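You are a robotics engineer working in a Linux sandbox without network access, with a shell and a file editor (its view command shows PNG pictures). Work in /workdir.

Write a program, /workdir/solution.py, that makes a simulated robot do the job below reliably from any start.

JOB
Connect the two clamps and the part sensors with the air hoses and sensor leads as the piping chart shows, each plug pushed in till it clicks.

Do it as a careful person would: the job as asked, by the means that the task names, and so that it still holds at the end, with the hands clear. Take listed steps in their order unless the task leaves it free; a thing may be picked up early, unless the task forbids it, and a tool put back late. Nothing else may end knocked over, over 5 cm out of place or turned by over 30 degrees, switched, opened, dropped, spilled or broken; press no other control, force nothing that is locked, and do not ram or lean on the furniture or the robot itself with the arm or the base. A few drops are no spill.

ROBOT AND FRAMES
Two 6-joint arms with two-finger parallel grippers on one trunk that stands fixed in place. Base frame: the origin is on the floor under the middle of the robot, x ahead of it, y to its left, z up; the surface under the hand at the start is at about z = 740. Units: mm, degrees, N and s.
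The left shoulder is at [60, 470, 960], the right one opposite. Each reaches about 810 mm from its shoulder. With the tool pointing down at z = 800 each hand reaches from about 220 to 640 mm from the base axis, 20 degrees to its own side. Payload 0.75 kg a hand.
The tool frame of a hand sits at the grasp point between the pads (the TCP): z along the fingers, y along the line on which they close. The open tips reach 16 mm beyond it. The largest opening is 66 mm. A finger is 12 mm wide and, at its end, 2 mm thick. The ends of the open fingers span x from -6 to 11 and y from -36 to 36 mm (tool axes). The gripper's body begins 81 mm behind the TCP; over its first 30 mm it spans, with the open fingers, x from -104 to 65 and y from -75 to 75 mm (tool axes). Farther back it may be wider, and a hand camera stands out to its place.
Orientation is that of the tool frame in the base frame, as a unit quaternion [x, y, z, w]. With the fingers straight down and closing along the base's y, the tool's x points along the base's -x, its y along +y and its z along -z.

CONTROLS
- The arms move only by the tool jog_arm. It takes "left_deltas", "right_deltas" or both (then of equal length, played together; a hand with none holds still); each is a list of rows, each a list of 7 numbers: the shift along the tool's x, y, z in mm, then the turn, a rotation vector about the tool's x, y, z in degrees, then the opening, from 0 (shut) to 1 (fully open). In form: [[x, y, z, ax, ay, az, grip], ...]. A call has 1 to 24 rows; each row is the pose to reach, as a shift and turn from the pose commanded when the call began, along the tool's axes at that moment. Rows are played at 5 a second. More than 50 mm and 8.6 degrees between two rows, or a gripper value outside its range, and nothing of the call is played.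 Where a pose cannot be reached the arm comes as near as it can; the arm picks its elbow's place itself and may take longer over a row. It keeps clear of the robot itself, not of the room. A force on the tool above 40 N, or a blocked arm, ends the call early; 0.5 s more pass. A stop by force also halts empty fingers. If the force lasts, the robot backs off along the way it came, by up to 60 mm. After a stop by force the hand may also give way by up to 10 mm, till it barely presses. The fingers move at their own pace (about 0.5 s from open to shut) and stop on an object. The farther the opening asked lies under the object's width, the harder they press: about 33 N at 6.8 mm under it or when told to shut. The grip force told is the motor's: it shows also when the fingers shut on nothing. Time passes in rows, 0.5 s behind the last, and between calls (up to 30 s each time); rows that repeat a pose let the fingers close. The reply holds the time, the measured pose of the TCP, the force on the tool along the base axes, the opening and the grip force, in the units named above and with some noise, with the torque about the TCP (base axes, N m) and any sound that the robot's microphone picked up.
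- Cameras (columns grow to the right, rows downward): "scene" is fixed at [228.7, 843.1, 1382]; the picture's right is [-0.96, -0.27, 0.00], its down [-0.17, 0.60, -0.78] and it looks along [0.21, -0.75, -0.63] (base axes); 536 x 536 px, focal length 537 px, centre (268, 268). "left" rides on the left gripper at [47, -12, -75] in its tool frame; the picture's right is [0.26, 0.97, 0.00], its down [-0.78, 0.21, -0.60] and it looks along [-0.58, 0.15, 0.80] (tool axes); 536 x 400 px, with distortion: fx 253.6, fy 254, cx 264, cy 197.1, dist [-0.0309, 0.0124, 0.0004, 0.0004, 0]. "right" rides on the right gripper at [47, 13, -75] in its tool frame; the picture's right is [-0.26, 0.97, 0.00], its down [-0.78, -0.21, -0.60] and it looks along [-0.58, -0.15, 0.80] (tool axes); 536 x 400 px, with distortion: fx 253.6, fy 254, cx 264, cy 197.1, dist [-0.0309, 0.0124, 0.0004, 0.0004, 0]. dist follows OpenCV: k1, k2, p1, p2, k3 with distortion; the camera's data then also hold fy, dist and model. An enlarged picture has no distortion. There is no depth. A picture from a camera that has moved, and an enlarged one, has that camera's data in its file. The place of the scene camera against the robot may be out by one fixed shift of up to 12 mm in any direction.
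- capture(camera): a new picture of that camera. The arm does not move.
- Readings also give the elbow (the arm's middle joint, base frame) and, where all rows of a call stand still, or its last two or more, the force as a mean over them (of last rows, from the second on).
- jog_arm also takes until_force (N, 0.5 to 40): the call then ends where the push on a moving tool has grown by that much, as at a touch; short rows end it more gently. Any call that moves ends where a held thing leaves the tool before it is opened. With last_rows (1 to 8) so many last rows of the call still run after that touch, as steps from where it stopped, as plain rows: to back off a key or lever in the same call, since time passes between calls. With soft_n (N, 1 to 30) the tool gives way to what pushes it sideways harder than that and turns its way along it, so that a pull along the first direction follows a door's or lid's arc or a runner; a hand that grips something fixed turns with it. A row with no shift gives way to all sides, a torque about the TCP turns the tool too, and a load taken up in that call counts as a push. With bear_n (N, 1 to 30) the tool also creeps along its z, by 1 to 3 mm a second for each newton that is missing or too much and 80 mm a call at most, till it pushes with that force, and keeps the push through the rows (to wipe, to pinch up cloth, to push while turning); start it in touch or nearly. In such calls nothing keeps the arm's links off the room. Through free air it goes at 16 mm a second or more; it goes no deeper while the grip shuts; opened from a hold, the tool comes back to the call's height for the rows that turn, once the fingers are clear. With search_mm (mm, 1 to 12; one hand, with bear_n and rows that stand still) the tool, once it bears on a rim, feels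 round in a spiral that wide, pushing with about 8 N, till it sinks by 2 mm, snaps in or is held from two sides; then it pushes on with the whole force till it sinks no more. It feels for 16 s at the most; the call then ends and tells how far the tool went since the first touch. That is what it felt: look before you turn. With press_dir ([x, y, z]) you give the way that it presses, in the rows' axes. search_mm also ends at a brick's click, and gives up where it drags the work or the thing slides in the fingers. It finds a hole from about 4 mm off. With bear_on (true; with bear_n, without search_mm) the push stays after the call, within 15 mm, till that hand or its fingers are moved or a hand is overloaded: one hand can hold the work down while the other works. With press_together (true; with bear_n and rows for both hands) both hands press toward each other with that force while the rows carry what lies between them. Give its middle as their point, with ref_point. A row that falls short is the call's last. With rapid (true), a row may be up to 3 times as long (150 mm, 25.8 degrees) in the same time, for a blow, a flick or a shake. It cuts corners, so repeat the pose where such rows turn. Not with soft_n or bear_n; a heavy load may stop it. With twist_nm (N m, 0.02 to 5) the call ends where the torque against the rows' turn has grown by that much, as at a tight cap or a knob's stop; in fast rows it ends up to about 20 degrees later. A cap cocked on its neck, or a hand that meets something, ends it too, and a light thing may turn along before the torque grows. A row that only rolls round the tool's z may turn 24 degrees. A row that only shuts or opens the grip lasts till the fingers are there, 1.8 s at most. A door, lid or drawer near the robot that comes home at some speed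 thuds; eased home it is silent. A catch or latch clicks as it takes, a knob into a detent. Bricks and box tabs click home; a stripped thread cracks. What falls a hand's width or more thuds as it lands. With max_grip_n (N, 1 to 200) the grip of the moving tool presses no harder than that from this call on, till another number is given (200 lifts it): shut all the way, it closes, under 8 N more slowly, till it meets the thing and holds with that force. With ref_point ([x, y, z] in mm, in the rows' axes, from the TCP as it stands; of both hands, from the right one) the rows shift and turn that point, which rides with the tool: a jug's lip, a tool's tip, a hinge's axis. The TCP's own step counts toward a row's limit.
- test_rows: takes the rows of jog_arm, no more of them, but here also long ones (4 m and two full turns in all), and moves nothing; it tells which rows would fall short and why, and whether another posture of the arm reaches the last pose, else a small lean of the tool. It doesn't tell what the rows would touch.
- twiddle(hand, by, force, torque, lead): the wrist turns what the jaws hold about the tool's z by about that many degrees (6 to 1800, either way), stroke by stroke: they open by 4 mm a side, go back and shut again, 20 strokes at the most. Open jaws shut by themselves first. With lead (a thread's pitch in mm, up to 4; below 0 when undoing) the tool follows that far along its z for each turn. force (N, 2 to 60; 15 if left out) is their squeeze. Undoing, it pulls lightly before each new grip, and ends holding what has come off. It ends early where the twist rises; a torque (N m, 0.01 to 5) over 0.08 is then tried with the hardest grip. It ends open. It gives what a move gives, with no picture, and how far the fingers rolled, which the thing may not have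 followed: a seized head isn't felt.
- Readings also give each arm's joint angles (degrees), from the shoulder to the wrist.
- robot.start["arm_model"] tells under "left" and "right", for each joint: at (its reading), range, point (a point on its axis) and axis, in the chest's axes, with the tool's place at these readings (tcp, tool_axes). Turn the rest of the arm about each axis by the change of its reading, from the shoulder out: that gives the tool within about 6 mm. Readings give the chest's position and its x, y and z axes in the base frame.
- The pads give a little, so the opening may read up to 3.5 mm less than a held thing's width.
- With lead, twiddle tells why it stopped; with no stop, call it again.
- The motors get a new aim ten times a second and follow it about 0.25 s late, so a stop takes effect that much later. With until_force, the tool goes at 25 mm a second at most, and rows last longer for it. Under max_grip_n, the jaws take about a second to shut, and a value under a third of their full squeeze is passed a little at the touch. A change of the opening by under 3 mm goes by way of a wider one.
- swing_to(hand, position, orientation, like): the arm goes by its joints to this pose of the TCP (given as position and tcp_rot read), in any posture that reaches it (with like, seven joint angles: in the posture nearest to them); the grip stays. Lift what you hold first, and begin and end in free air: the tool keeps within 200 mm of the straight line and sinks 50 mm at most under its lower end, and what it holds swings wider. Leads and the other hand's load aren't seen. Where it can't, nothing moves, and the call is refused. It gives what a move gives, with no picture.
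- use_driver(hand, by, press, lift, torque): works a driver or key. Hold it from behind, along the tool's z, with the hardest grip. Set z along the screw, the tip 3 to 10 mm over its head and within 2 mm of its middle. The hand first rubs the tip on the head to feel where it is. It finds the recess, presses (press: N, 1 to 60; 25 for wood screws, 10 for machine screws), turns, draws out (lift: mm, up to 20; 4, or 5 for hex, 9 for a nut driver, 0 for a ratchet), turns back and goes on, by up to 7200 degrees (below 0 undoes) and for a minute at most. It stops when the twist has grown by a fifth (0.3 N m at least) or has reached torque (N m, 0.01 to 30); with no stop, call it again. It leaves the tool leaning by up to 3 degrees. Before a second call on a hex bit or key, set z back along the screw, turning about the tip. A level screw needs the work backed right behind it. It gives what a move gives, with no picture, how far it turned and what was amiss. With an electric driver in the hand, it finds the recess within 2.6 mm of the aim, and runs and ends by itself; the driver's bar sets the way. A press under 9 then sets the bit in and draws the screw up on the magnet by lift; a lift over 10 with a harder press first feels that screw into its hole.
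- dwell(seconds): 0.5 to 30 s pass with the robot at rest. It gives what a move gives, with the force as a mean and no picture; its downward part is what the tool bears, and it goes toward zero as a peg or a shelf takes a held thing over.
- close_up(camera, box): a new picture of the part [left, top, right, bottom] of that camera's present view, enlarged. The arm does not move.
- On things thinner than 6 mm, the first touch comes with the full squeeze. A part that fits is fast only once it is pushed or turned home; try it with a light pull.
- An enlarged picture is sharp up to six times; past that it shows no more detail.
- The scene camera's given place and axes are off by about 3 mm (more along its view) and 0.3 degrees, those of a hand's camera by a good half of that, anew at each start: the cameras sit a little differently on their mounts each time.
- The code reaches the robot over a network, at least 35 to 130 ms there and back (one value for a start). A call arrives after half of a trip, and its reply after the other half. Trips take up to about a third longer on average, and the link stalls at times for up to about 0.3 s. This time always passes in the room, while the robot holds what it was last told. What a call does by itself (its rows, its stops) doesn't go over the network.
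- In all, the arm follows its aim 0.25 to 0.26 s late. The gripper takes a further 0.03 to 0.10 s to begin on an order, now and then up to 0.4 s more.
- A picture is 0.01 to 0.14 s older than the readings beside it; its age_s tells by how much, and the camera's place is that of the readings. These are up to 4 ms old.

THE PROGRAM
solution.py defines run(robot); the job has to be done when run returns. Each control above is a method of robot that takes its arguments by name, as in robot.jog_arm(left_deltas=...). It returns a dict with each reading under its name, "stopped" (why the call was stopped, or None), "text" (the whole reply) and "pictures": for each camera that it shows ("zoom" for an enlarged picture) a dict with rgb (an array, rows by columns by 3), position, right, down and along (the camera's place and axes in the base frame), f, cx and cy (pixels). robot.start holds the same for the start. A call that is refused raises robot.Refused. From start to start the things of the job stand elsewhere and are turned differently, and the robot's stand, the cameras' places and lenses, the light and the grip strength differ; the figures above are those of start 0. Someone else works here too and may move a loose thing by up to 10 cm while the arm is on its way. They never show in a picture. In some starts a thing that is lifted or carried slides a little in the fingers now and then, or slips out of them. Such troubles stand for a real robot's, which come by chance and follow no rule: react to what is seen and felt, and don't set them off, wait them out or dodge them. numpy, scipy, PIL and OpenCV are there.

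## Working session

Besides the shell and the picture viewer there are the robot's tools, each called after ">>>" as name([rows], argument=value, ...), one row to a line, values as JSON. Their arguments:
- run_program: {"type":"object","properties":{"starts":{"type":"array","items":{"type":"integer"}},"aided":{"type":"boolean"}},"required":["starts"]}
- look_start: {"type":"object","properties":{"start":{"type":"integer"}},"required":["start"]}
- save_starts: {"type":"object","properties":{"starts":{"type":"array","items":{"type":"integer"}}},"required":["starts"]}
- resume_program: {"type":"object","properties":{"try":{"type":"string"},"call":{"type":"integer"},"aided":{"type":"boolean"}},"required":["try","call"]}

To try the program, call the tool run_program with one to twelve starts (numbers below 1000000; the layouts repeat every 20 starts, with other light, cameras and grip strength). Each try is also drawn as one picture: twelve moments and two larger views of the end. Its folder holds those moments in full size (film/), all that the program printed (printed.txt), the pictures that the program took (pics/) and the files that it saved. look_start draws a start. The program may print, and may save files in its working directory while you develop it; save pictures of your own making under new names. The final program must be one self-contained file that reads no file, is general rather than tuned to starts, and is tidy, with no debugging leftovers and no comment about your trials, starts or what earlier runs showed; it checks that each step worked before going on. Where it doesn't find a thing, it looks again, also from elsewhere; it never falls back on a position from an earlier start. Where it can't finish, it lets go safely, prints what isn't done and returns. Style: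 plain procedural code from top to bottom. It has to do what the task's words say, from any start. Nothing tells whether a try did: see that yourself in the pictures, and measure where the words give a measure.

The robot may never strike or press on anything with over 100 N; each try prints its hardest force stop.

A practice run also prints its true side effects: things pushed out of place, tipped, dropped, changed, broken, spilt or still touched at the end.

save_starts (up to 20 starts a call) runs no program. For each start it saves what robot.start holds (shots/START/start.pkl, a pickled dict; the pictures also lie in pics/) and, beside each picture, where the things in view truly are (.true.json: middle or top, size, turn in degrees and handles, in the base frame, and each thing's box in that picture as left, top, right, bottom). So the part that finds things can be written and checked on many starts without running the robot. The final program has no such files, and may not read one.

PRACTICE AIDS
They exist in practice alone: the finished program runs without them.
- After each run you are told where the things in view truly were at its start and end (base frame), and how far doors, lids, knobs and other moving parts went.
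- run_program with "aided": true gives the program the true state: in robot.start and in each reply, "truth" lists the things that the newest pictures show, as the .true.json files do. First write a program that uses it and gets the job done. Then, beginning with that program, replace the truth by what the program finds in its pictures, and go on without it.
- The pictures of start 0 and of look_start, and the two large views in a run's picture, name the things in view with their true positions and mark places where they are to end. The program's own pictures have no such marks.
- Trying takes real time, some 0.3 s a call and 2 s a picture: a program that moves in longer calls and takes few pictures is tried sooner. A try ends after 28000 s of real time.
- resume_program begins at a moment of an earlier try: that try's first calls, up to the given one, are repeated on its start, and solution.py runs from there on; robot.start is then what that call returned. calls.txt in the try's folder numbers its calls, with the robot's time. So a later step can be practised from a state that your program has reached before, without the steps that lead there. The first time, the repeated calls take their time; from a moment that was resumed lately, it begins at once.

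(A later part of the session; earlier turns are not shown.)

>>> look_start(start=2)

```text
time: 0.0
left_position: [407.4, 320.1, 1033.5]
left_tcp_rot: [0.001, 1.0, 0.003, -0.01]
left_wrist_force: [0.2, 0.6, -0.4]
left_moment: [-0.04, -0.05, -0.03]
left_opening: 66.0
left_gripper_force: 0.0
left_joint angles: [23.3, 4.6, 0.0, 89.5, 0.1, 87.2, 23.1]
left_elbow: [137.0, 437.0, 1254.1]
right_position: [349.1, -39.2, 1002.0]
right_tcp_rot: [-0.004, 1.0, -0.01, -0.008]
right_wrist_force: [-0.3, 0.0, -0.3]
right_moment: [0.0, -0.01, 0.04]
right_opening: 66.0
right_gripper_force: 0.0
right_joint angles: [56.1, 36.5, 0.0, 46.7, 0.1, 98.3, 55.7]
right_elbow: [186.1, -282.1, 1165.9]
chest position: [0.1, -0.1, 960.0]
chest axes: [[1.0, -0.0002, 0.0], [0.0002, 1.0, 0.0], [0.0, 0.0, 1.0]]
pictures: runs/002_start2/pics/000_scene.png, runs/002_start2/pics/000_right.png, runs/002_start2/pics/000_left.png
```

View /workdir/runs/002_start2/pics/000_scene.png

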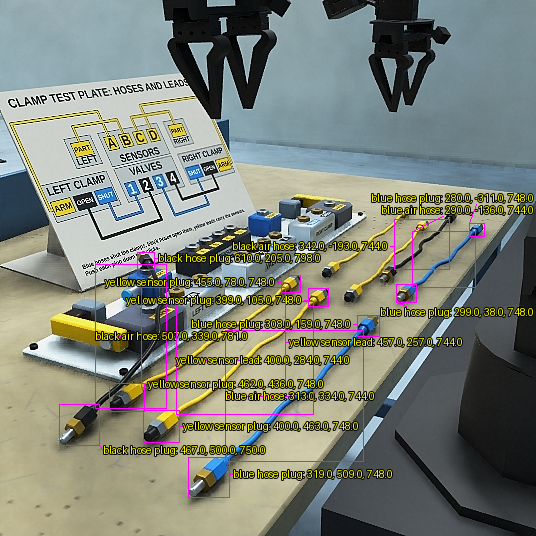

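```bash
cd /workdir; python3 -c "
import pickle,numpy as np,cv2
s=pickle.load(open(f'shots/2/start.pkl','rb'))
a=cv2.resize(s['pictures']['scene']['rgb'],None,fx=2.4,fy=2.4,interpolation=cv2.INTER_CUBIC)
cv2.imwrite('tmp/a.png',a[100:,:,::-1])
a=np.hstack([cv2.resize(s['pictures'][c]['rgb'],None,fx=1.5,fy=1.5,interpolation=cv2.INTER_CUBIC) for c in ['left','right']])
cv2.imwrite('tmp/b.png',a[:,:,::-1])
"
```

```text
(no output)
```

View /workdir/tmp/a.png

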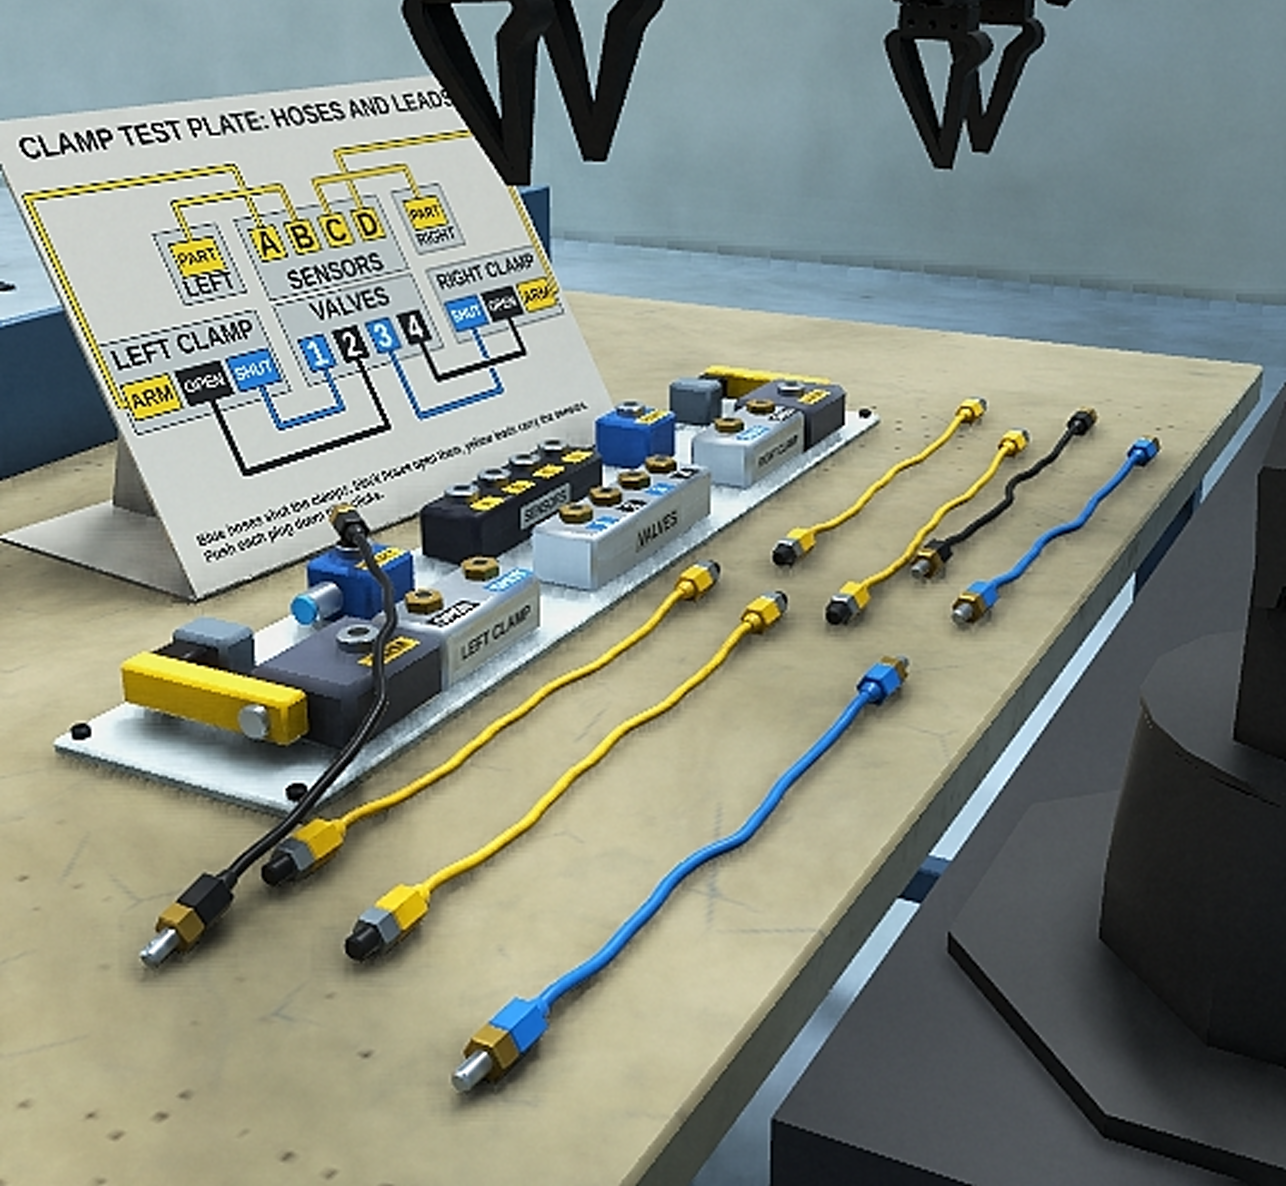

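View /workdir/tmp/b.png

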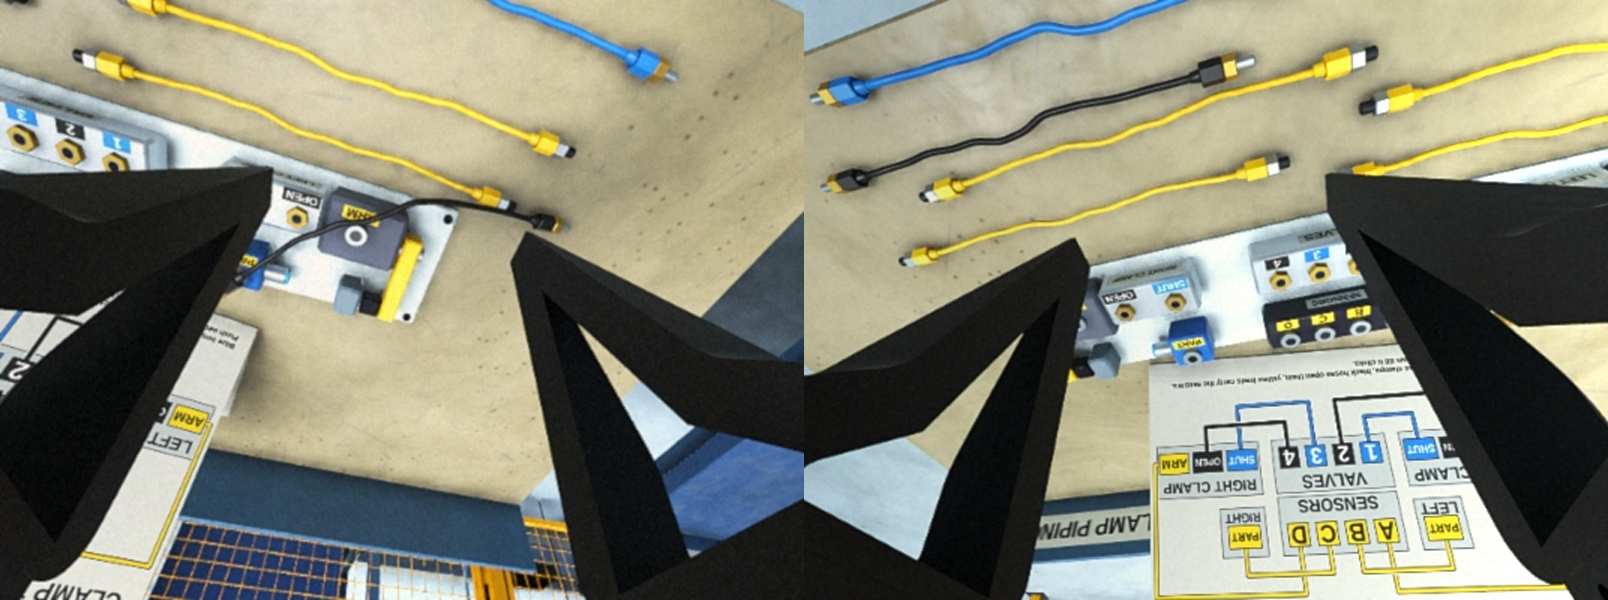

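```bash
cd /workdir; cat > tmp/charts.py <<'E'
import pickle,numpy as np,cv2
ref=pickle.load(open('shots/2/start.pkl','rb'))['pictures']['scene']['rgb']
src=np.float32([[-30,148],[195,128],[262,285],[81,347]])
# a rectified reference from start 3
im3=pickle.load(open('shots/3/start.pkl','rb'))['pictures']['scene']['rgb']
dst=np.float32([[0,0],[400,0],[400,290],[0,290]])
H=cv2.getPerspectiveTransform(np.float32([[337,9],[534,88],[431,248],[277,147]]),dst)
R=cv2.warpPerspective(im3,H,(400,290),flags=cv2.INTER_CUBIC)
sift=cv2.SIFT_create(); af=cv2.AffineFeature_create(sift)
k0,d0=af.detectAndCompute(cv2.cvtColor(R,cv2.COLOR_RGB2GRAY),None)
out=[]
for i in range(20):
    im=pickle.load(open(f'shots/{i}/start.pkl','rb'))['pictures']['scene']['rgb']
    im=cv2.resize(im,None,fx=2,fy=2,interpolation=cv2.INTER_CUBIC)
    k,d=sift.detectAndCompute(cv2.cvtColor(im,cv2.COLOR_RGB2GRAY),None)
    m=cv2.BFMatcher().knnMatch(d,d0,k=1)
    m=sorted([a[0] for a in m],key=lambda a:a.distance)[:150]
    p=np.float32([k[a.queryIdx].pt for a in m]);q=np.float32([k0[a.trainIdx].pt for a in m])
    H,mask=cv2.findHomography(p,q,cv2.RANSAC,3,maxIters=20000)
    o=cv2.warpPerspective(im,H,(400,290),flags=cv2.INTER_CUBIC)
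    cv2.putText(o,str(i),(5,280),0,0.8,(255,0,0),2)
    out.append(o)
m=np.vstack([np.hstack(out[k:k+4]) for k in range(0,20,4)])
cv2.imwrite('tmp/a.png',m[:,:,::-1])
E
python3 tmp/charts.py
```

```text
(no output)
```

View /workdir/tmp/a.png

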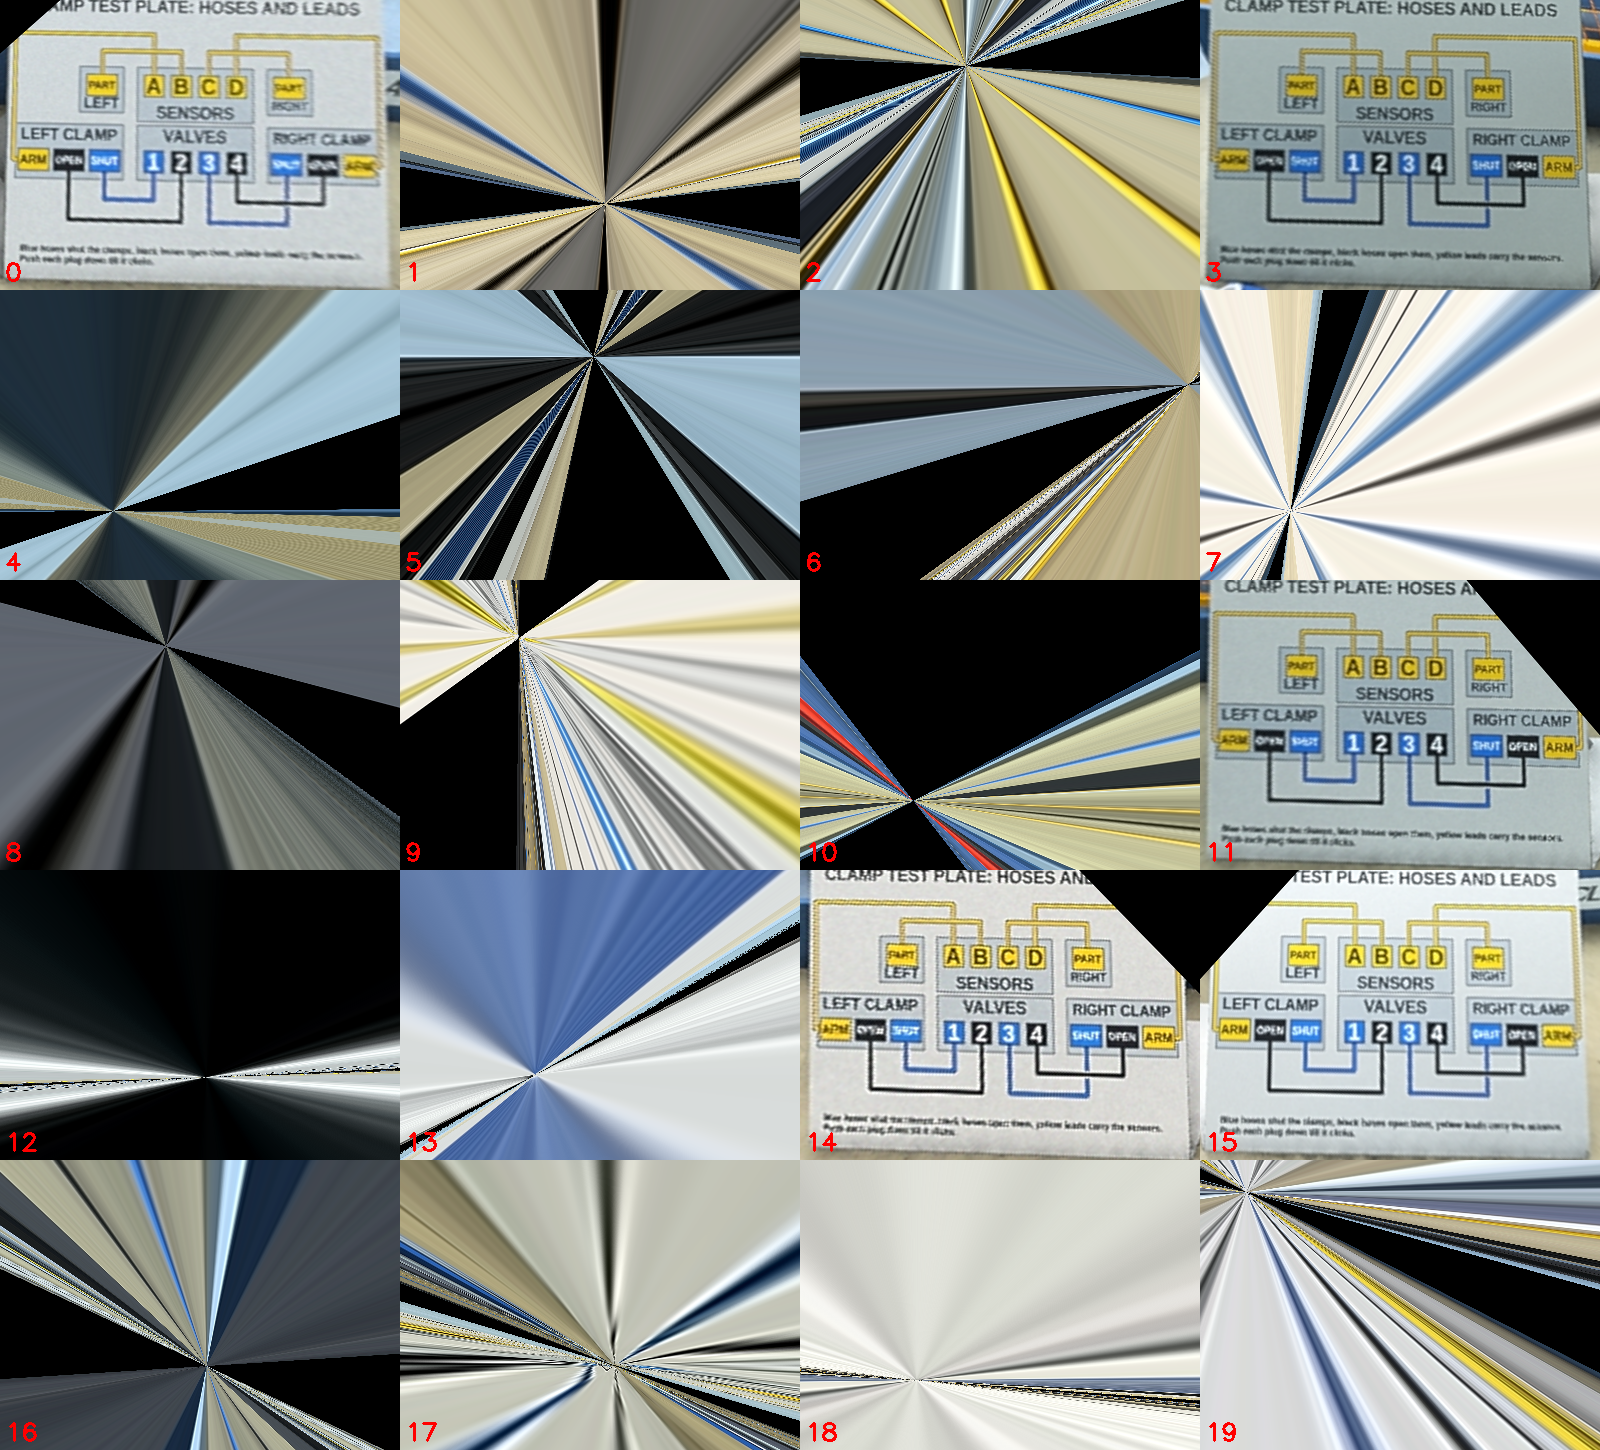

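```bash
cd /workdir; cat > solution.py <<'E'
import numpy as np, time, os, sys
from scipy.spatial.transform import Rotation as Ro

def pose(r,h):
    return np.array(r[h+'_position']), Ro.from_quat(r[h+'_tcp_rot']).as_matrix()
def go(robot,r,h,p,R,grip=1.0):
    p0,R0=pose(r,h)
    d=R0.T@(np.array(p)-p0); w=Ro.from_matrix(R0.T@R).as_rotvec(degrees=True)
    n=int(max(np.linalg.norm(d)/30,np.linalg.norm(w)/7,1))+1
    rows=[[*(d*k/n),*(w*k/n),grip] for k in range(1,n+1)]
    t=time.time()
    r=robot.jog_arm(**{h+'_deltas':[[float(x) for x in q] for q in rows]})
    print('go',h,p,n,round(time.time()-t,2)); print(r['text']); print({k:v for k,v in r.items() if k not in('pictures','text')}.keys(), r.get('pictures',{}).keys())
    return r
def run(robot):
    print(os.getcwd(), os.cpu_count(), [a for a in dir(robot) if not a.startswith('_')])
    r=robot.start
    t=time.time()
    for box in ([100,0,260,130],[0,0,536,536]):
        z=robot.close_up(camera='scene',box=box)
        print(z['text'], {k:(v.shape if hasattr(v,'shape') and v.size>9 else v) for k,v in z['pictures']['zoom'].items()}, time.time()-t)
    for box in ([140,0,300,130],[20,200,200,350],[150,170,300,270],[240,140,380,240],[40,330,260,510]):
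        z=robot.close_up(camera='scene',box=box)
    D=np.array([[-1,0,0],[0,1,0],[0,0,-1.]])
    r=go(robot,r,'right',[350,-250,1000],D)
    r=go(robot,r,'left',[420,220,900],D)
    robot.capture(camera='left')
    z=robot.close_up(camera='left',box=[134,0,394,200])
    print(z['text'], {k:(v.shape if hasattr(v,'shape') and v.size>9 else v) for k,v in z['pictures']['zoom'].items()}, time.time()-t)
    z=robot.close_up(camera='left',box=[0,0,536,400])
    print(z['text'], {k:(v.shape if hasattr(v,'shape') and v.size>9 else v) for k,v in z['pictures']['zoom'].items()}, time.time()-t)
    r=go(robot,r,'left',[420,220,900],D,0.0)
    robot.capture(camera='left')
    print(robot.test_rows(left_deltas=[[-100,0,0,0,0,0,1],[-300,-200,0,0,0,0,1]])['text'])
    print(robot.dwell(seconds=2)['text'])
E
```

```text
(no output)
```

>>> run_program(starts=[2])

```text
start 2: the program ran to its end; ended at 8 s after 16 calls; force stops 0; side effects: none; picture: runs/003_start2/film.png
truly, at the start (base frame, mm): blue air hose middle [313.0, 334.0, 744.0]; blue hose plug middle [319.0, 509.0, 748.0], turned -81.0 degrees; blue hose plug middle [308.0, 159.0, 748.0], turned -120.0 degrees; black air hose middle [507.0, 339.0, 781.0]; black hose plug middle [467.0, 500.0, 750.0], turned -76.0 degrees; black hose plug middle [610.0, 205.0, 798.0], turned -7.0 degrees; yellow sensor lead middle [400.0, 284.0, 744.0]; yellow sensor plug middle [400.0, 463.0, 748.0], turned -106.0 degrees; yellow sensor plug middle [399.0, 105.0, 748.0], turned -73.0 degrees; yellow sensor lead middle [457.0, 257.0, 744.0]; yellow sensor plug middle [462.0, 436.0, 748.0], turned -115.0 degrees; yellow sensor plug middle [455.0, 78.0, 748.0], turned -25.0 degrees; blue air hose middle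 [290.0, -136.0, 744.0]; blue hose plug middle [299.0, 38.0, 748.0], turned -82.0 degrees; blue hose plug middle [280.0, -311.0, 748.0], turned -121.0 degrees; black air hose middle [342.0, -193.0, 744.0]
truly, at the end (base frame, mm): blue air hose middle [313.0, 334.0, 744.0]; blue hose plug middle [319.0, 509.0, 748.0], turned -81.0 degrees; blue hose plug middle [308.0, 159.0, 748.0], turned -120.0 degrees; black air hose middle [507.0, 339.0, 781.0]; black hose plug middle [467.0, 500.0, 750.0], turned -76.0 degrees; black hose plug middle [610.0, 205.0, 798.0], turned -7.0 degrees; yellow sensor lead middle [400.0, 284.0, 744.0]; yellow sensor plug middle [400.0, 463.0, 748.0], turned -106.0 degrees; yellow sensor plug middle [399.0, 105.0, 748.0], turned -73.0 degrees; yellow sensor lead middle [457.0, 257.0, 744.0]; yellow sensor plug middle [462.0, 436.0, 748.0], turned -115.0 degrees; yellow sensor plug middle [455.0, 78.0, 748.0], turned -25.0 degrees; blue air hose middle [290.0, -136.0, 744.0]; blue hose plug middle [299.0, 38.0, 748.0], turned -82.0 degrees; blue hose plug middle [280.0, -311.0, 748.0], turned -121.0 degrees; black air hose middle [342.0, -193.0, 744.0]
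268.2, 'cy': 389.9, 'age_s': 0.087, 'rgb': (396, 536, 3)} 12.730717182159424
0.97 times; it has an f, cx and cy of its own {'position': array([371.5, 209.5, 976.9]), 'right': array([-0.255 ,  0.9669,  0.0076]), 'down': array([0.7772, 0.2003, 0.5966]), 'along': array([ 0.5754,  0.158 , -0.8025]), 'f': 247.0, 'cx': 264.2, 'cy': 195.2, 'age_s': 0.114, 'rgb': (396, 536, 3)} 13.551462888717651
go left [420, 220, 900] 2 0.88
time: 5.7
left_position: [421.4, 220.4, 899.3]
left_tcp_rot: [0.0, 1.0, 0.001, 0.003]
left_wrist_force: [-4.7, 4.0, -0.1]
left_moment: [0.06, 0.01, -0.03]
left_opening: 0.0
left_gripper_force: 25.9
left_joint angles: [34.8, 21.1, 0.0, 92.4, -0.3, 66.4, 34.9]
left_elbow: [194.1, 377.0, 1218.1]
right_position: [348.7, -249.5, 998.8]
right_tcp_rot: [0.001, 1.0, 0.002, -0.003]
right_wrist_force: [4.6, 4.2, 1.1]
right_moment: [-0.05, 0.06, -0.05]
right_opening: 66.0
right_gripper_force: 0.0
right_joint angles: [37.2, 2.0, 0.0, 99.4, 0.4, 78.8, 37.1]
right_elbow: [116.0, -427.9, 1258.1]
left joints allow a turn about the tool's z of: [210.0, -140.0]
chest position: [0.1, -0.1, 960.0]
chest axes: [[1.0, 0.0, 0.0], [0.0, 1.0, 0.0], [0.0, 0.0, 1.0]]
dict_keys(['stopped', 'time', 'left_position', 'left_tcp_rot', 'left_wrist_force', 'left_moment', 'left_opening', 'left_gripper_force', 'left_joint angles', 'left_elbow', 'right_position', 'right_tcp_rot', 'right_wrist_force', 'right_moment', 'right_opening', 'right_gripper_force', 'right_joint angles', 'right_elbow', "left joints allow a turn about the tool's z of", 'chest position', 'chest axes']) dict_keys([])
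left hand would fall short: row 2 (row 2: the arm is stretched; short by 218.0 mm and 0.0 degrees; no clear posture reaches the last pose from here)
time: 8.4
left_position: [421.8, 220.0, 899.5]
left_tcp_rot: [0.0, 1.0, 0.001, 0.004]
left_wrist_force: [-5.2, 3.8, 0.1]
left_mean force: [-5.12, 3.77, -0.04]
left_moment: [0.04, 0.01, -0.05]
left_opening: 0.0
left_gripper_force: 25.5
left_joint angles: [34.8, 21.1, 0.0, 92.3, -0.3, 66.4, 34.9]
left_elbow: [194.1, 377.0, 1218.1]
right_position: [348.5, -249.8, 998.8]
right_tcp_rot: [0.001, 1.0, 0.002, -0.003]
right_wrist_force: [4.9, 3.7, 0.8]
right_mean force: [4.7, 3.88, 0.85]
right_moment: [-0.04, 0.02, -0.07]
right_opening: 66.0
right_gripper_force: 0.2
right_joint angles: [37.2, 1.9, 0.0, 99.5, 0.4, 78.8, 37.1]
right_elbow: [114.9, -427.9, 1258.1]
chest position: [0.1, -0.1, 960.0]
chest axes: [[1.0, 0.0, 0.0], [0.0, 1.0, 0.0], [0.0, 0.0, 1.0]]
```

```bash
cd /workdir; ls -R runs/003_start2 | head -70; head -c 2500 runs/003_start2/printed.txt; cat runs/003_start2/calls.txt | cut -c1-200; cat > tmp/mont.py <<'E'
import sys,cv2,numpy as np
def mont(files,out,cols=3,w=536,label=True):
    ims=[]
    for f in files:
        im=cv2.imread(f) if isinstance(f,str) else f
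        s=w/im.shape[1]
        if abs(s-1)>1e-3: im=cv2.resize(im,None,fx=s,fy=s,interpolation=cv2.INTER_AREA if s<1 else cv2.INTER_CUBIC)
        im=im[:,:w].copy()
        if label and isinstance(f,str): cv2.putText(im,f.split('/')[-1][:-4],(3,14),0,0.5,(0,0,255),1)
        ims.append(im)
    rows=[]
    for k in range(0,len(ims),cols):
        g=ims[k:k+cols]; h=max(i.shape[0] for i in g)
        row=np.zeros((h,w*cols,3),np.uint8)
        for j,i in enumerate(g): row[:i.shape[0],j*w:j*w+i.shape[1]]=i
        rows.append(row)
    cv2.imwrite(out,np.vstack(rows))
if __name__=='__main__':
    cols=int(sys.argv[1]); w=int(sys.argv[2])
    mont(sys.argv[3:],'/workdir/tmp/a.png',cols,w)
E
python3 tmp/mont.py 3 536 $(ls runs/003_start2/pics/*.png | grep -v 000_)
```

```text
runs/003_start2:
calls.txt
film
film.png
pics
printed.txt
solution.py

runs/003_start2/film:
00_0s.png
01_0s.png
02_0s.png
03_6s.png
04_6s.png
05_6s.png
06_6s.png
07_6s.png
08_6s.png
09_8s.png
10_8s.png
11_8s.png

runs/003_start2/pics:
000_left.json
000_left.png
000_right.json
000_right.png
000_scene.json
000_scene.png
001_zoom.json
001_zoom.png
002_zoom.json
002_zoom.png
003_zoom.json
003_zoom.png
004_zoom.json
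004_zoom.png
005_zoom.json
005_zoom.png
006_zoom.json
006_zoom.png
007_zoom.json
007_zoom.png
010_left.json
010_left.png
011_zoom.json
011_zoom.png
012_zoom.json
012_zoom.png
015_left.json
015_left.png
/workdir/runs/003_start2 2 ['Refused', 'start']
3.35 times; it has an f, cx and cy of its own {'position': array([  39.3,  926.9, 1109.9]), 'right': array([-0.8844, -0.4668,  0.    ]), 'down': array([-0.1584,  0.3002, -0.9406]), 'along': array([ 0.4391, -0.8319, -0.3394]), 'f': 2398.2, 'cx': 562.8, 'cy': 897.8, 'age_s': 0.094, 'rgb': (536, 536, 3)} 0.9472789764404297
1.00 times; it has an f, cx and cy of its own {'position': array([  39.3,  926.9, 1109.9]), 'right': array([-0.8844, -0.4668,  0.    ]), 'down': array([-0.1584,  0.3002, -0.9406]), 'along': array([ 0.4391, -0.8319, -0.3394]), 'f': 715.9, 'cx': 268.0, 'cy': 268.0, 'age_s': 0.097, 'rgb': (536, 536, 3)} 2.1889374256134033
go right [350, -250, 1000] 8 1.87
time: 2.7
left_position: [407.1, 319.9, 1033.6]
left_tcp_rot: [0.001, 1.0, 0.003, -0.011]
left_wrist_force: [-0.9, 0.1, -0.2]
left_moment: [0.0, -0.05, 0.05]
left_opening: 66.0
left_gripper_force: 0.2
left_joint angles: [23.3, 4.6, 0.0, 89.4, 0.2, 87.2, 23.1]
left_elbow: [135.9, 436.9, 1254.1]
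right_position: [349.3, -248.8, 999.3]
right_tcp_rot: [0.001, 1.0, 0.002, -0.003]
right_wrist_force: [5.8, 3.8, 1.0]
right_moment: [-0.02, 0.08, -0.03]
right_opening: 66.0
right_gripper_force: 0.1
right_joint angles: [37.2, 2.1, 0.0, 99.2, 0.4, 78.8, 37.2]
right_elbow: [116.0, -427.9, 1258.1]
right joints allow a turn about the tool's z of: [130.0, -210.0]
chest position: [0.1, -0.1, 960.0]
chest axes: [[1.0, 0.0, 0.0], [0.0, 1.0, 0.0], [0.0, 0.0, 1.0]]
dict_keys(['stopped', 'time', 'left_position', 'left_tcp_rot', 'left_wrist_force', 'left_moment', 'left_opening', 'left_gripper_force', 'left_joint angles', 'left_elbow', 'right_position', 'right_tcp_rot', 'right_wrist_force', 'right_moment', 'right_opening', 'right_gripper_force', 'right_joint angles', 'right_elbow', "right joints allow a turn about the tool's z of", 'chest position', 'chest axes']) dict_keys([])
go left [420, 220, 900] 6 1.73
time: 4.5
left_position: [418.0, 222.9, 902.0]
left_tcp_rot: [0.0, 1.0, 0.004, -0.002]
left_wrist_force: [-3.2, 3.4, -0.9]
left_moment: [0.03, 0.06, -0.08]
left_opening: 66.0
left_gripper_force: 0.0
left_joint angles: [34.8, 20.5, 0.0, 92.7, -0.3, 67.2, 34.8]
left_elbow: [191.8, 378.0, 1220.0]
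right_position: [348.8, -249.2, 999.0]
right_tcp_rot: [0.001, 1.0, 0.002, -0.003]
right_wrist_force: [4.6, 3.6, 0.8]
right_moment: [-0.07, 0.08, -0.06]
right_opening: 66.0
right_gripper_force: 0.1
right_joint angles: [37.2, 2.0, 0.0, 99.4, 0.4, 78.8, 37.2]
right_elbow: [116.0, 1 0.1 s close_up
2 0.1 s close_up
3 0.2 s close_up
4 0.3 s close_up
5 0.4 s close_up
6 0.4 s close_up
7 0.5 s close_up
8 2.7 s jog_arm
9 4.5 s jog_arm
10 4.5 s capture
11 4.6 s close_up
12 4.7 s close_up
13 5.7 s jog_arm
14 5.8 s capture
15 5.8 s test_rows
16 8.4 s dwell
```

View /workdir/tmp/a.png

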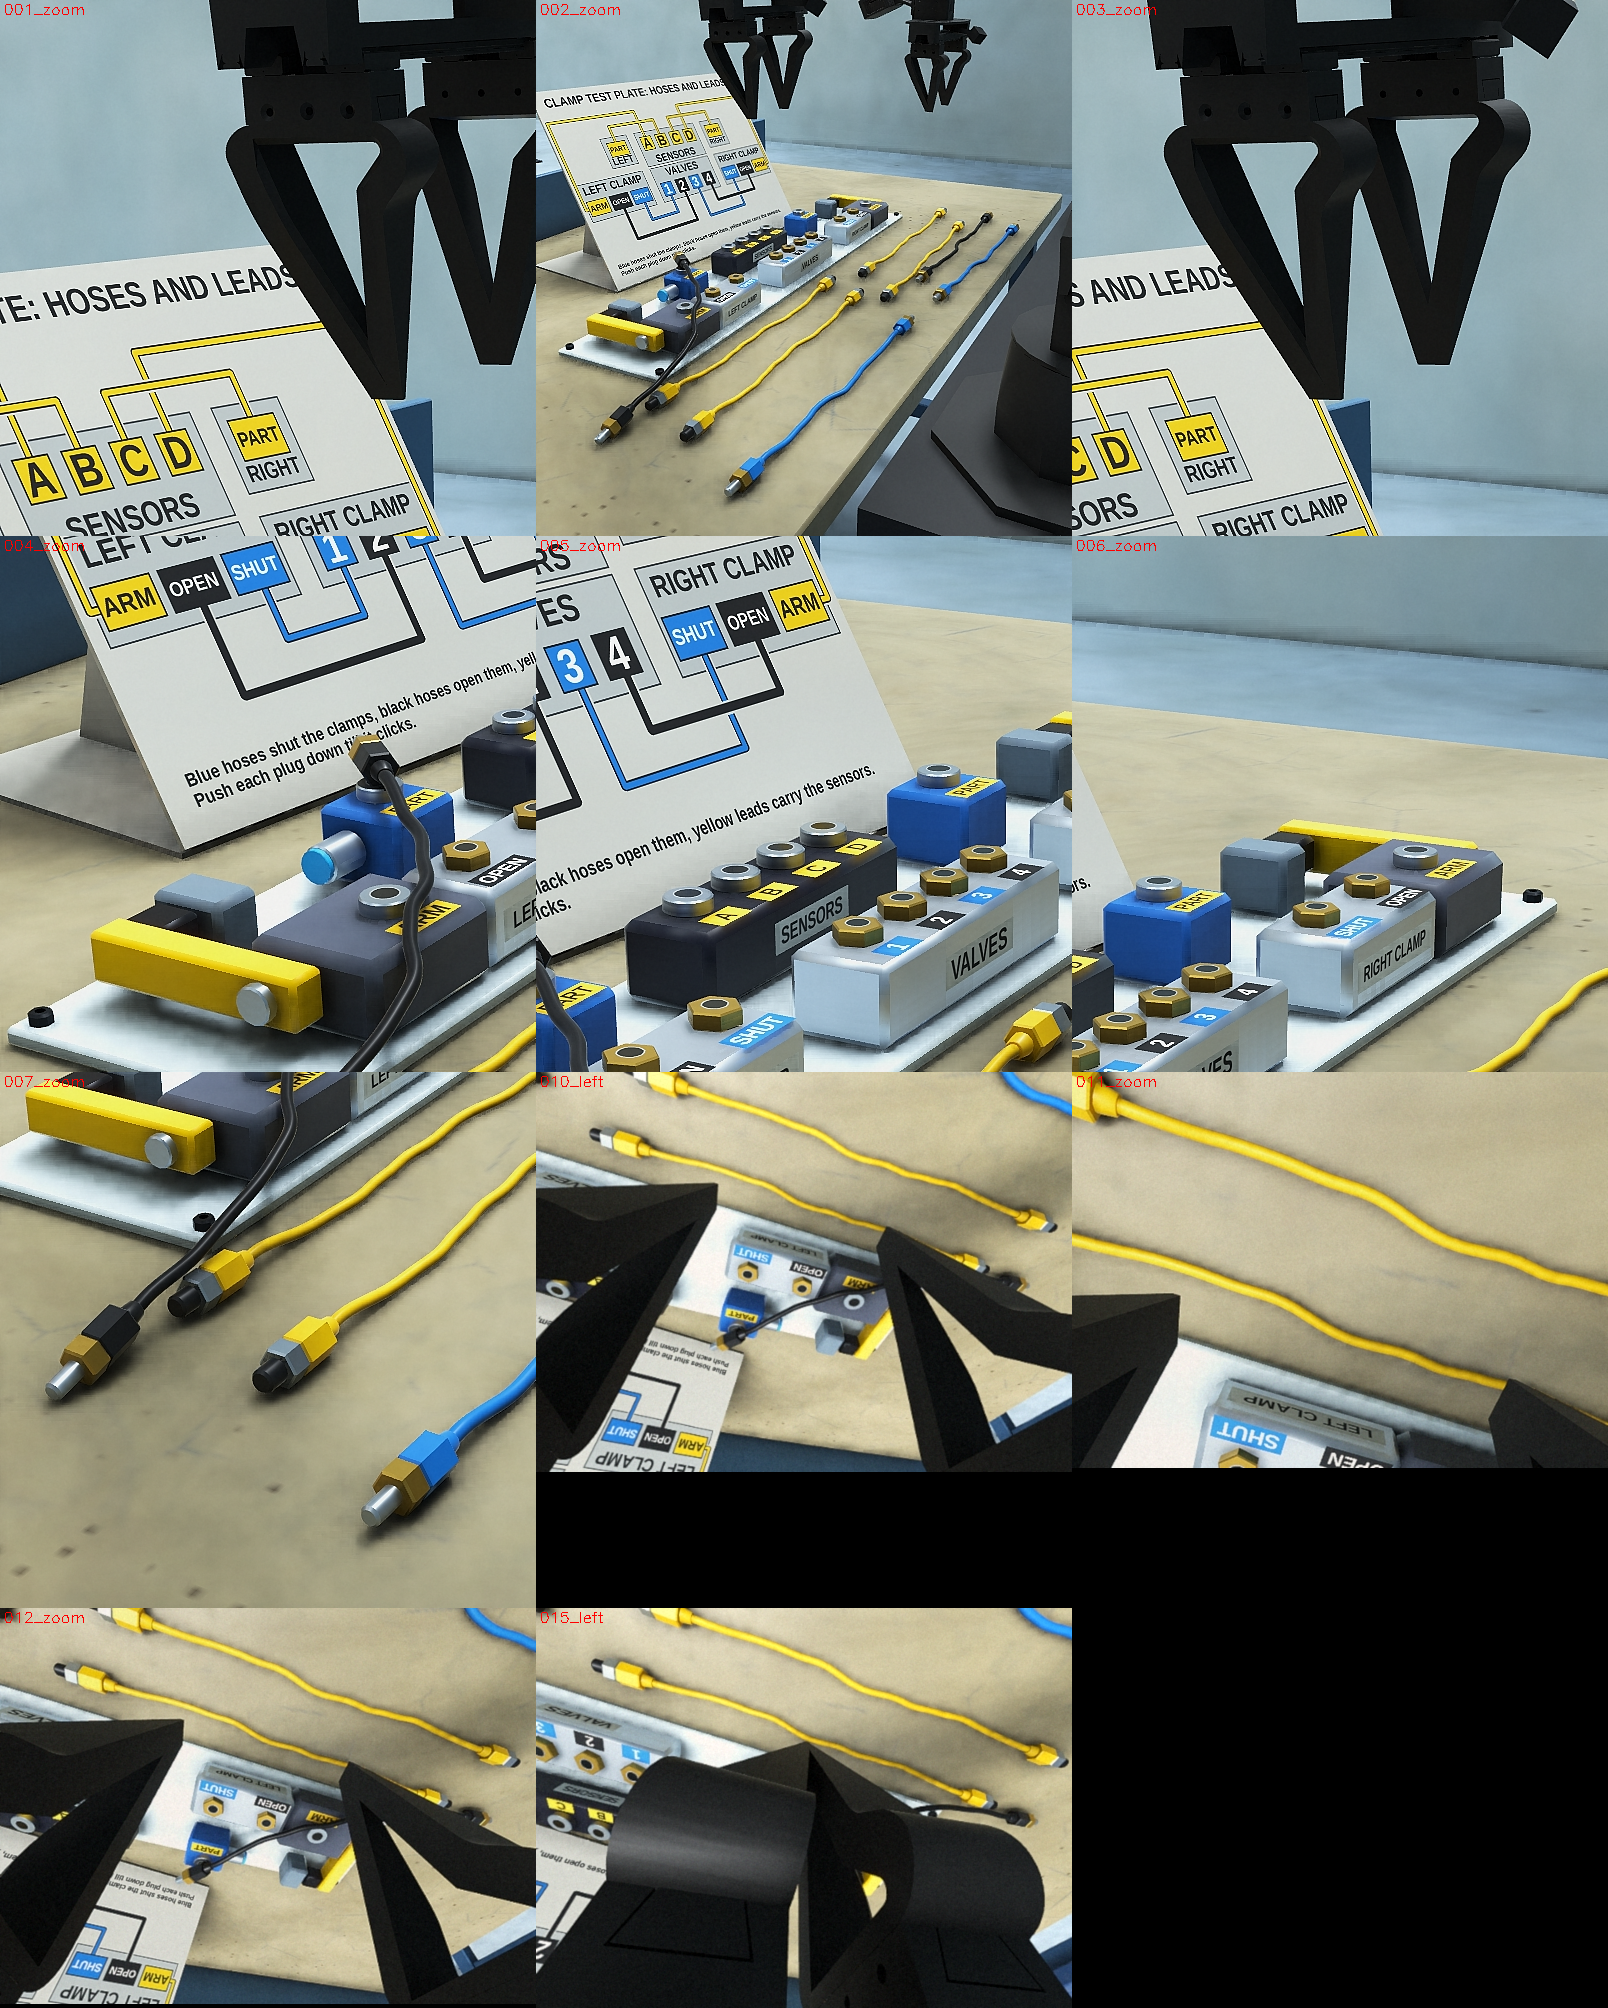

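```bash
mkdir -p /workdir/dev; cd /workdir; cat > dev/kin.py <<'E'
import numpy as np, time, pickle, json, cv2
from scipy.spatial.transform import Rotation as Ro

def rot(v):
    return cv2.Rodrigues(np.asarray(v,float))[0]
def rotvec(R):
    return Ro.from_matrix(R).as_rotvec()
def frame(R,p):
    T=np.eye(4); T[:3,:3]=R; T[:3,3]=p; return T
def inv(T):
    return frame(T[:3,:3].T,-T[:3,:3].T@T[:3,3])
def unit(v):
    v=np.asarray(v,float); return v/np.linalg.norm(v)
J=[0,1,3,4,5,6]
class Arm:
    def __init__(s,start,h):
        m=start['arm_model'][h]; c=np.array(start['chest position'])
        s.at=np.radians(np.array(m['at'])[J]); s.lim=np.radians(np.array(m['range'])[J])
        s.pt=np.array(m['point'])[J]+c; s.ax=np.array([unit(a) for a in np.array(m['axis'])[J]])
        u,_,vt=np.linalg.svd(np.array(m['tool_axes']).T)
        s.T0=frame(u@vt,np.array(m['tcp'])+c); s.h=h
    def fk(s,q,full=False):
        T=np.eye(4); P=[];A=[]
        for k in range(6):
            P.append(T[:3,:3]@s.pt[k]+T[:3,3]); A.append(T[:3,:3]@s.ax[k])
            R=rot(s.ax[k]*(q[k]-s.at[k])); T=T@frame(R,s.pt[k]-R@s.pt[k])
        T=T@s.T0
        return (T,np.array(P),np.array(A)) if full else T
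    def ik(s,T,q,it=60):
        q=np.array(q,float)
        for _ in range(it):
            F,P,A=s.fk(q,True)
            e=np.r_[T[:3,3]-F[:3,3],200*rotvec(T[:3,:3]@F[:3,:3].T)]
            if np.linalg.norm(e)<0.05: break
            Jm=np.vstack([np.cross(A,F[:3,3]-P).T,200*A.T])
            d=Jm.T@np.linalg.solve(Jm@Jm.T+25*np.eye(6),e)
            q=np.clip(q+d*min(1,0.4/np.abs(d).max()),s.lim[:,0],s.lim[:,1])
        return q,np.linalg.norm(e)
def read_T(r,h):
    return frame(Ro.from_quat(r[h+'_tcp_rot']).as_matrix(),r[h+'_position'])
def read_q(r,h):
    return np.radians(np.array(r[h+'_joint angles'])[J])
def tool_R(heading,lean):
    """tool leaning by lean (deg) towards heading (deg); camera on the side it comes from"""
    D=np.diag([-1.,1,-1])
    return rot([0,0,np.radians(heading)])@rot([0,-np.radians(lean),0])@D
def cam_T(p):
    R=np.array([p['right'],p['down'],p['along']],float).T
    u,_,vt=np.linalg.svd(R)
    return frame(u@vt,p['position'])
def cam_K(p):
    return np.array([[p['f'],0,p['cx']],[0,p.get('fy',p['f']),p['cy']],[0,0,1.]])
def rays(p,uv):
    uv=np.asarray(uv,float).reshape(-1,1,2)
    d=np.array(p.get('dist',[0]*5),float)
    n=cv2.undistortPoints(uv,cam_K(p),d).reshape(-1,2)
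    return np.c_[n,np.ones(len(n))]
def on_plane(p,uv,z,T=None):
    T=cam_T(p) if T is None else T
    d=rays(p,uv)@T[:3,:3].T
    return T[:3,3]+d*((z-T[2,3])/d[:,2])[:,None]
def project(p,X,T=None):
    T=cam_T(p) if T is None else T
    c=(np.asarray(X,float).reshape(-1,3)-T[:3,3])@T[:3,:3]
    return cv2.projectPoints(c,np.zeros(3),np.zeros(3),cam_K(p),np.array(p.get('dist',[0]*5),float))[0].reshape(-1,2)
E
cat > dev/bot.py <<'E'
from kin import *
class Bot:
    def __init__(s,robot,start0=None):
        s.robot=robot; s.r=robot.start; s.n=0
        st=robot.start if 'arm_model' in robot.start else start0
        s.arm={h:Arm(st,h) for h in('left','right')}
        s.grip={h:min(1.0,s.r[h+'_opening']/66) if s.r[h+'_gripper_force']<5 else 0.0 for h in('left','right')}
    def T(s,h): return read_T(s.r,h)
    def q(s,h): return read_q(s.r,h)
    def jog(s,h,rows,**kw):
        s.r=s.robot.jog_arm(**{h+'_deltas':[[float(x) for x in q] for q in rows]},**kw)
        s.grip[h]=rows[-1][6]
        if s.r['stopped']: print('STOPPED',s.r['stopped'])
        return s.r
    def follow(s,h,Ts,grip=None,**kw):
        g=s.grip[h] if grip is None else grip
        T0=s.T(h)
        for k in range(0,len(Ts),24):
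            rows=[]
            for T in Ts[k:k+24]:
                D=inv(T0)@T; rows.append([*D[:3,3],*np.degrees(rotvec(D[:3,:3])),g])
            s.jog(h,rows,**kw); T0=T
            if s.r['stopped']: break
        return s.r
    def line(s,h,T,step=30,ang=7,grip=None,**kw):
        T0=s.T(h); d=T[:3,3]-T0[:3,3]; w=rotvec(T[:3,:3]@T0[:3,:3].T)
        n=int(max(np.linalg.norm(d)/step,np.degrees(np.linalg.norm(w))/ang))+1
        return s.follow(h,[frame(rot(w*k/n)@T0[:3,:3],T0[:3,3]+d*k/n) for k in range(1,n+1)],grip,**kw)
    def settle(s,h,T,tol=0.7,n=6):
        for _ in range(n):
            D=inv(s.T(h))@T
            if np.linalg.norm(D[:3,3])<tol and np.degrees(np.linalg.norm(rotvec(D[:3,:3])))<0.7: break
            s.line(h,T)
    def shot(s,cam,box=None,tag=''):
        r=s.robot.capture(camera=cam) if box is None else s.robot.close_up(camera=cam,box=[float(b) for b in box])
        p=dict(r['pictures'][cam if box is None else 'zoom'])
        p['cam']=cam; p['reading']={k:v for k,v in s.r.items() if k not in('pictures','text')}; p['tag']=tag
        if 'truth' in r: p['truth']=r['truth']
        s.n+=1; pickle.dump(p,open(f'p{s.n:03d}.pkl','wb'))
        return p
    def say(s,h,tag=''):
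        r=s.r
        print(tag,f"t={r['time']}",r[h+'_position'],'q',np.degrees(s.q(h)).round(1).tolist(),'F',r[h+'_wrist_force'],'open',r[h+'_opening'],r[h+'_gripper_force'],{k:v for k,v in r.items() if not k.startswith(('left','right','chest','pictures','text','time','truth','arm_model')) and v is not None})
E
python3 - <<'E'
import sys; sys.path.insert(0,'dev')
from kin import *
s=pickle.load(open('shots/0/start.pkl','rb'))
print(on_plane(s['pictures']['scene'],[[134,361],[226,382],[314,162]],746).round())
s=pickle.load(open('shots/8/start.pkl','rb'))
print(on_plane(s['pictures']['scene'],[[181,212],[460,241]],746).round())
print(on_plane(s['pictures']['scene'],[[110,280],[400,385]],833).round())
for h in('left','right'):
    a=Arm(s,h); print(a.fk(read_q(s,h)).round(3),read_T(s,h).round(3), (inv(read_T(s,h))@cam_T(s['pictures'][h])).round(3))
E
```

```text
[[ 580.  359.  746.]
 [ 428.  360.  746.]
 [ 443. -359.  746.]]
[[ 447.  400.  746.]
 [ 585. -315.  746.]]
[[ 208.  468.  833.]
 [ 178. -223.  833.]]
[[-1.000000e+00  3.000000e-03 -1.700000e-02  4.153160e+02]
 [ 3.000000e-03  1.000000e+00  8.000000e-03  3.178110e+02]
 [ 1.700000e-02  7.000000e-03 -1.000000e+00  1.010413e+03]
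 [ 0.000000e+00  0.000000e+00  0.000000e+00  1.000000e+00]] [[-1.0000e+00  4.0000e-03 -1.8000e-02  4.1500e+02]
 [ 4.0000e-03  1.0000e+00  8.0000e-03  3.1790e+02]
 [ 1.8000e-02  8.0000e-03 -1.0000e+00  1.0104e+03]
 [ 0.0000e+00  0.0000e+00  0.0000e+00  1.0000e+00]] [[  0.257  -0.775  -0.577  46.819]
 [  0.967   0.206   0.153 -12.576]
 [  0.     -0.597   0.802 -75.771]
 [  0.      0.      0.      1.   ]]
[[-1.00000e+00 -5.00000e-03 -1.30000e-02  3.44316e+02]
 [-4.00000e-03  1.00000e+00 -1.60000e-02 -7.38900e+01]
 [ 1.30000e-02 -1.60000e-02 -1.00000e+00  9.95435e+02]
 [ 0.00000e+00  0.00000e+00  0.00000e+00  1.00000e+00]] [[-1.000e+00 -6.000e-03 -1.200e-02  3.441e+02]
 [-6.000e-03  1.000e+00 -1.800e-02 -7.380e+01]
 [ 1.200e-02 -1.800e-02 -1.000e+00  9.949e+02]
 [ 0.000e+00  0.000e+00  0.000e+00  1.000e+00]] [[-2.5700e-01 -7.7600e-01 -5.7600e-01  4.6816e+01]
 [ 9.6600e-01 -2.0800e-01 -1.5200e-01  1.3231e+01]
 [-2.0000e-03 -5.9600e-01  8.0300e-01 -7.4691e+01]
 [ 0.0000e+00  0.0000e+00  0.0000e+00  1.0000e+00]]
```

```bash
cd /workdir; cat > solution.py <<'E'
import sys; sys.path.insert(0,'/workdir/dev')
from bot import *
def run(robot):
    b=Bot(robot)
    pickle.dump(robot.start,open('start.pkl','wb'))
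    for h,s in (('left',1),('right',-1)):
        b.line(h,frame(tool_R(0,0),[330,s*430,1020]))
    b.shot('scene')
    for box in ([125,280,245,390],[165,235,275,335],[195,185,305,285],[225,135,330,235]):
        b.shot('scene',box)
    for h,s in (('left',1),('right',-1)):
        for (x,y,z,hd,ln) in [(440,280,900,0,25),(440,190,900,0,25),(440,80,900,0,25),(440,0,900,-15,25),(500,30,900,-30,0),(510,130,890,0,0),(510,230,890,0,0),(500,300,880,-50,15),(470,230,850,0,50),(470,130,850,0,50),(470,30,850,0,50),(430,130,960,0,20)]:
            T=frame(tool_R(s*hd,ln),[x,s*y,z])
            q,e=b.arm[h].ik(T,b.q(h))
            b.line(h,T); b.say(h,f'ik {e:.1f}')
            b.shot(h,[134,0,402,200]); b.shot(h,[0,0,536,400])
        b.line(h,frame(tool_R(0,0),[330,s*430,1020]))
E
```

```text
(no output)
```

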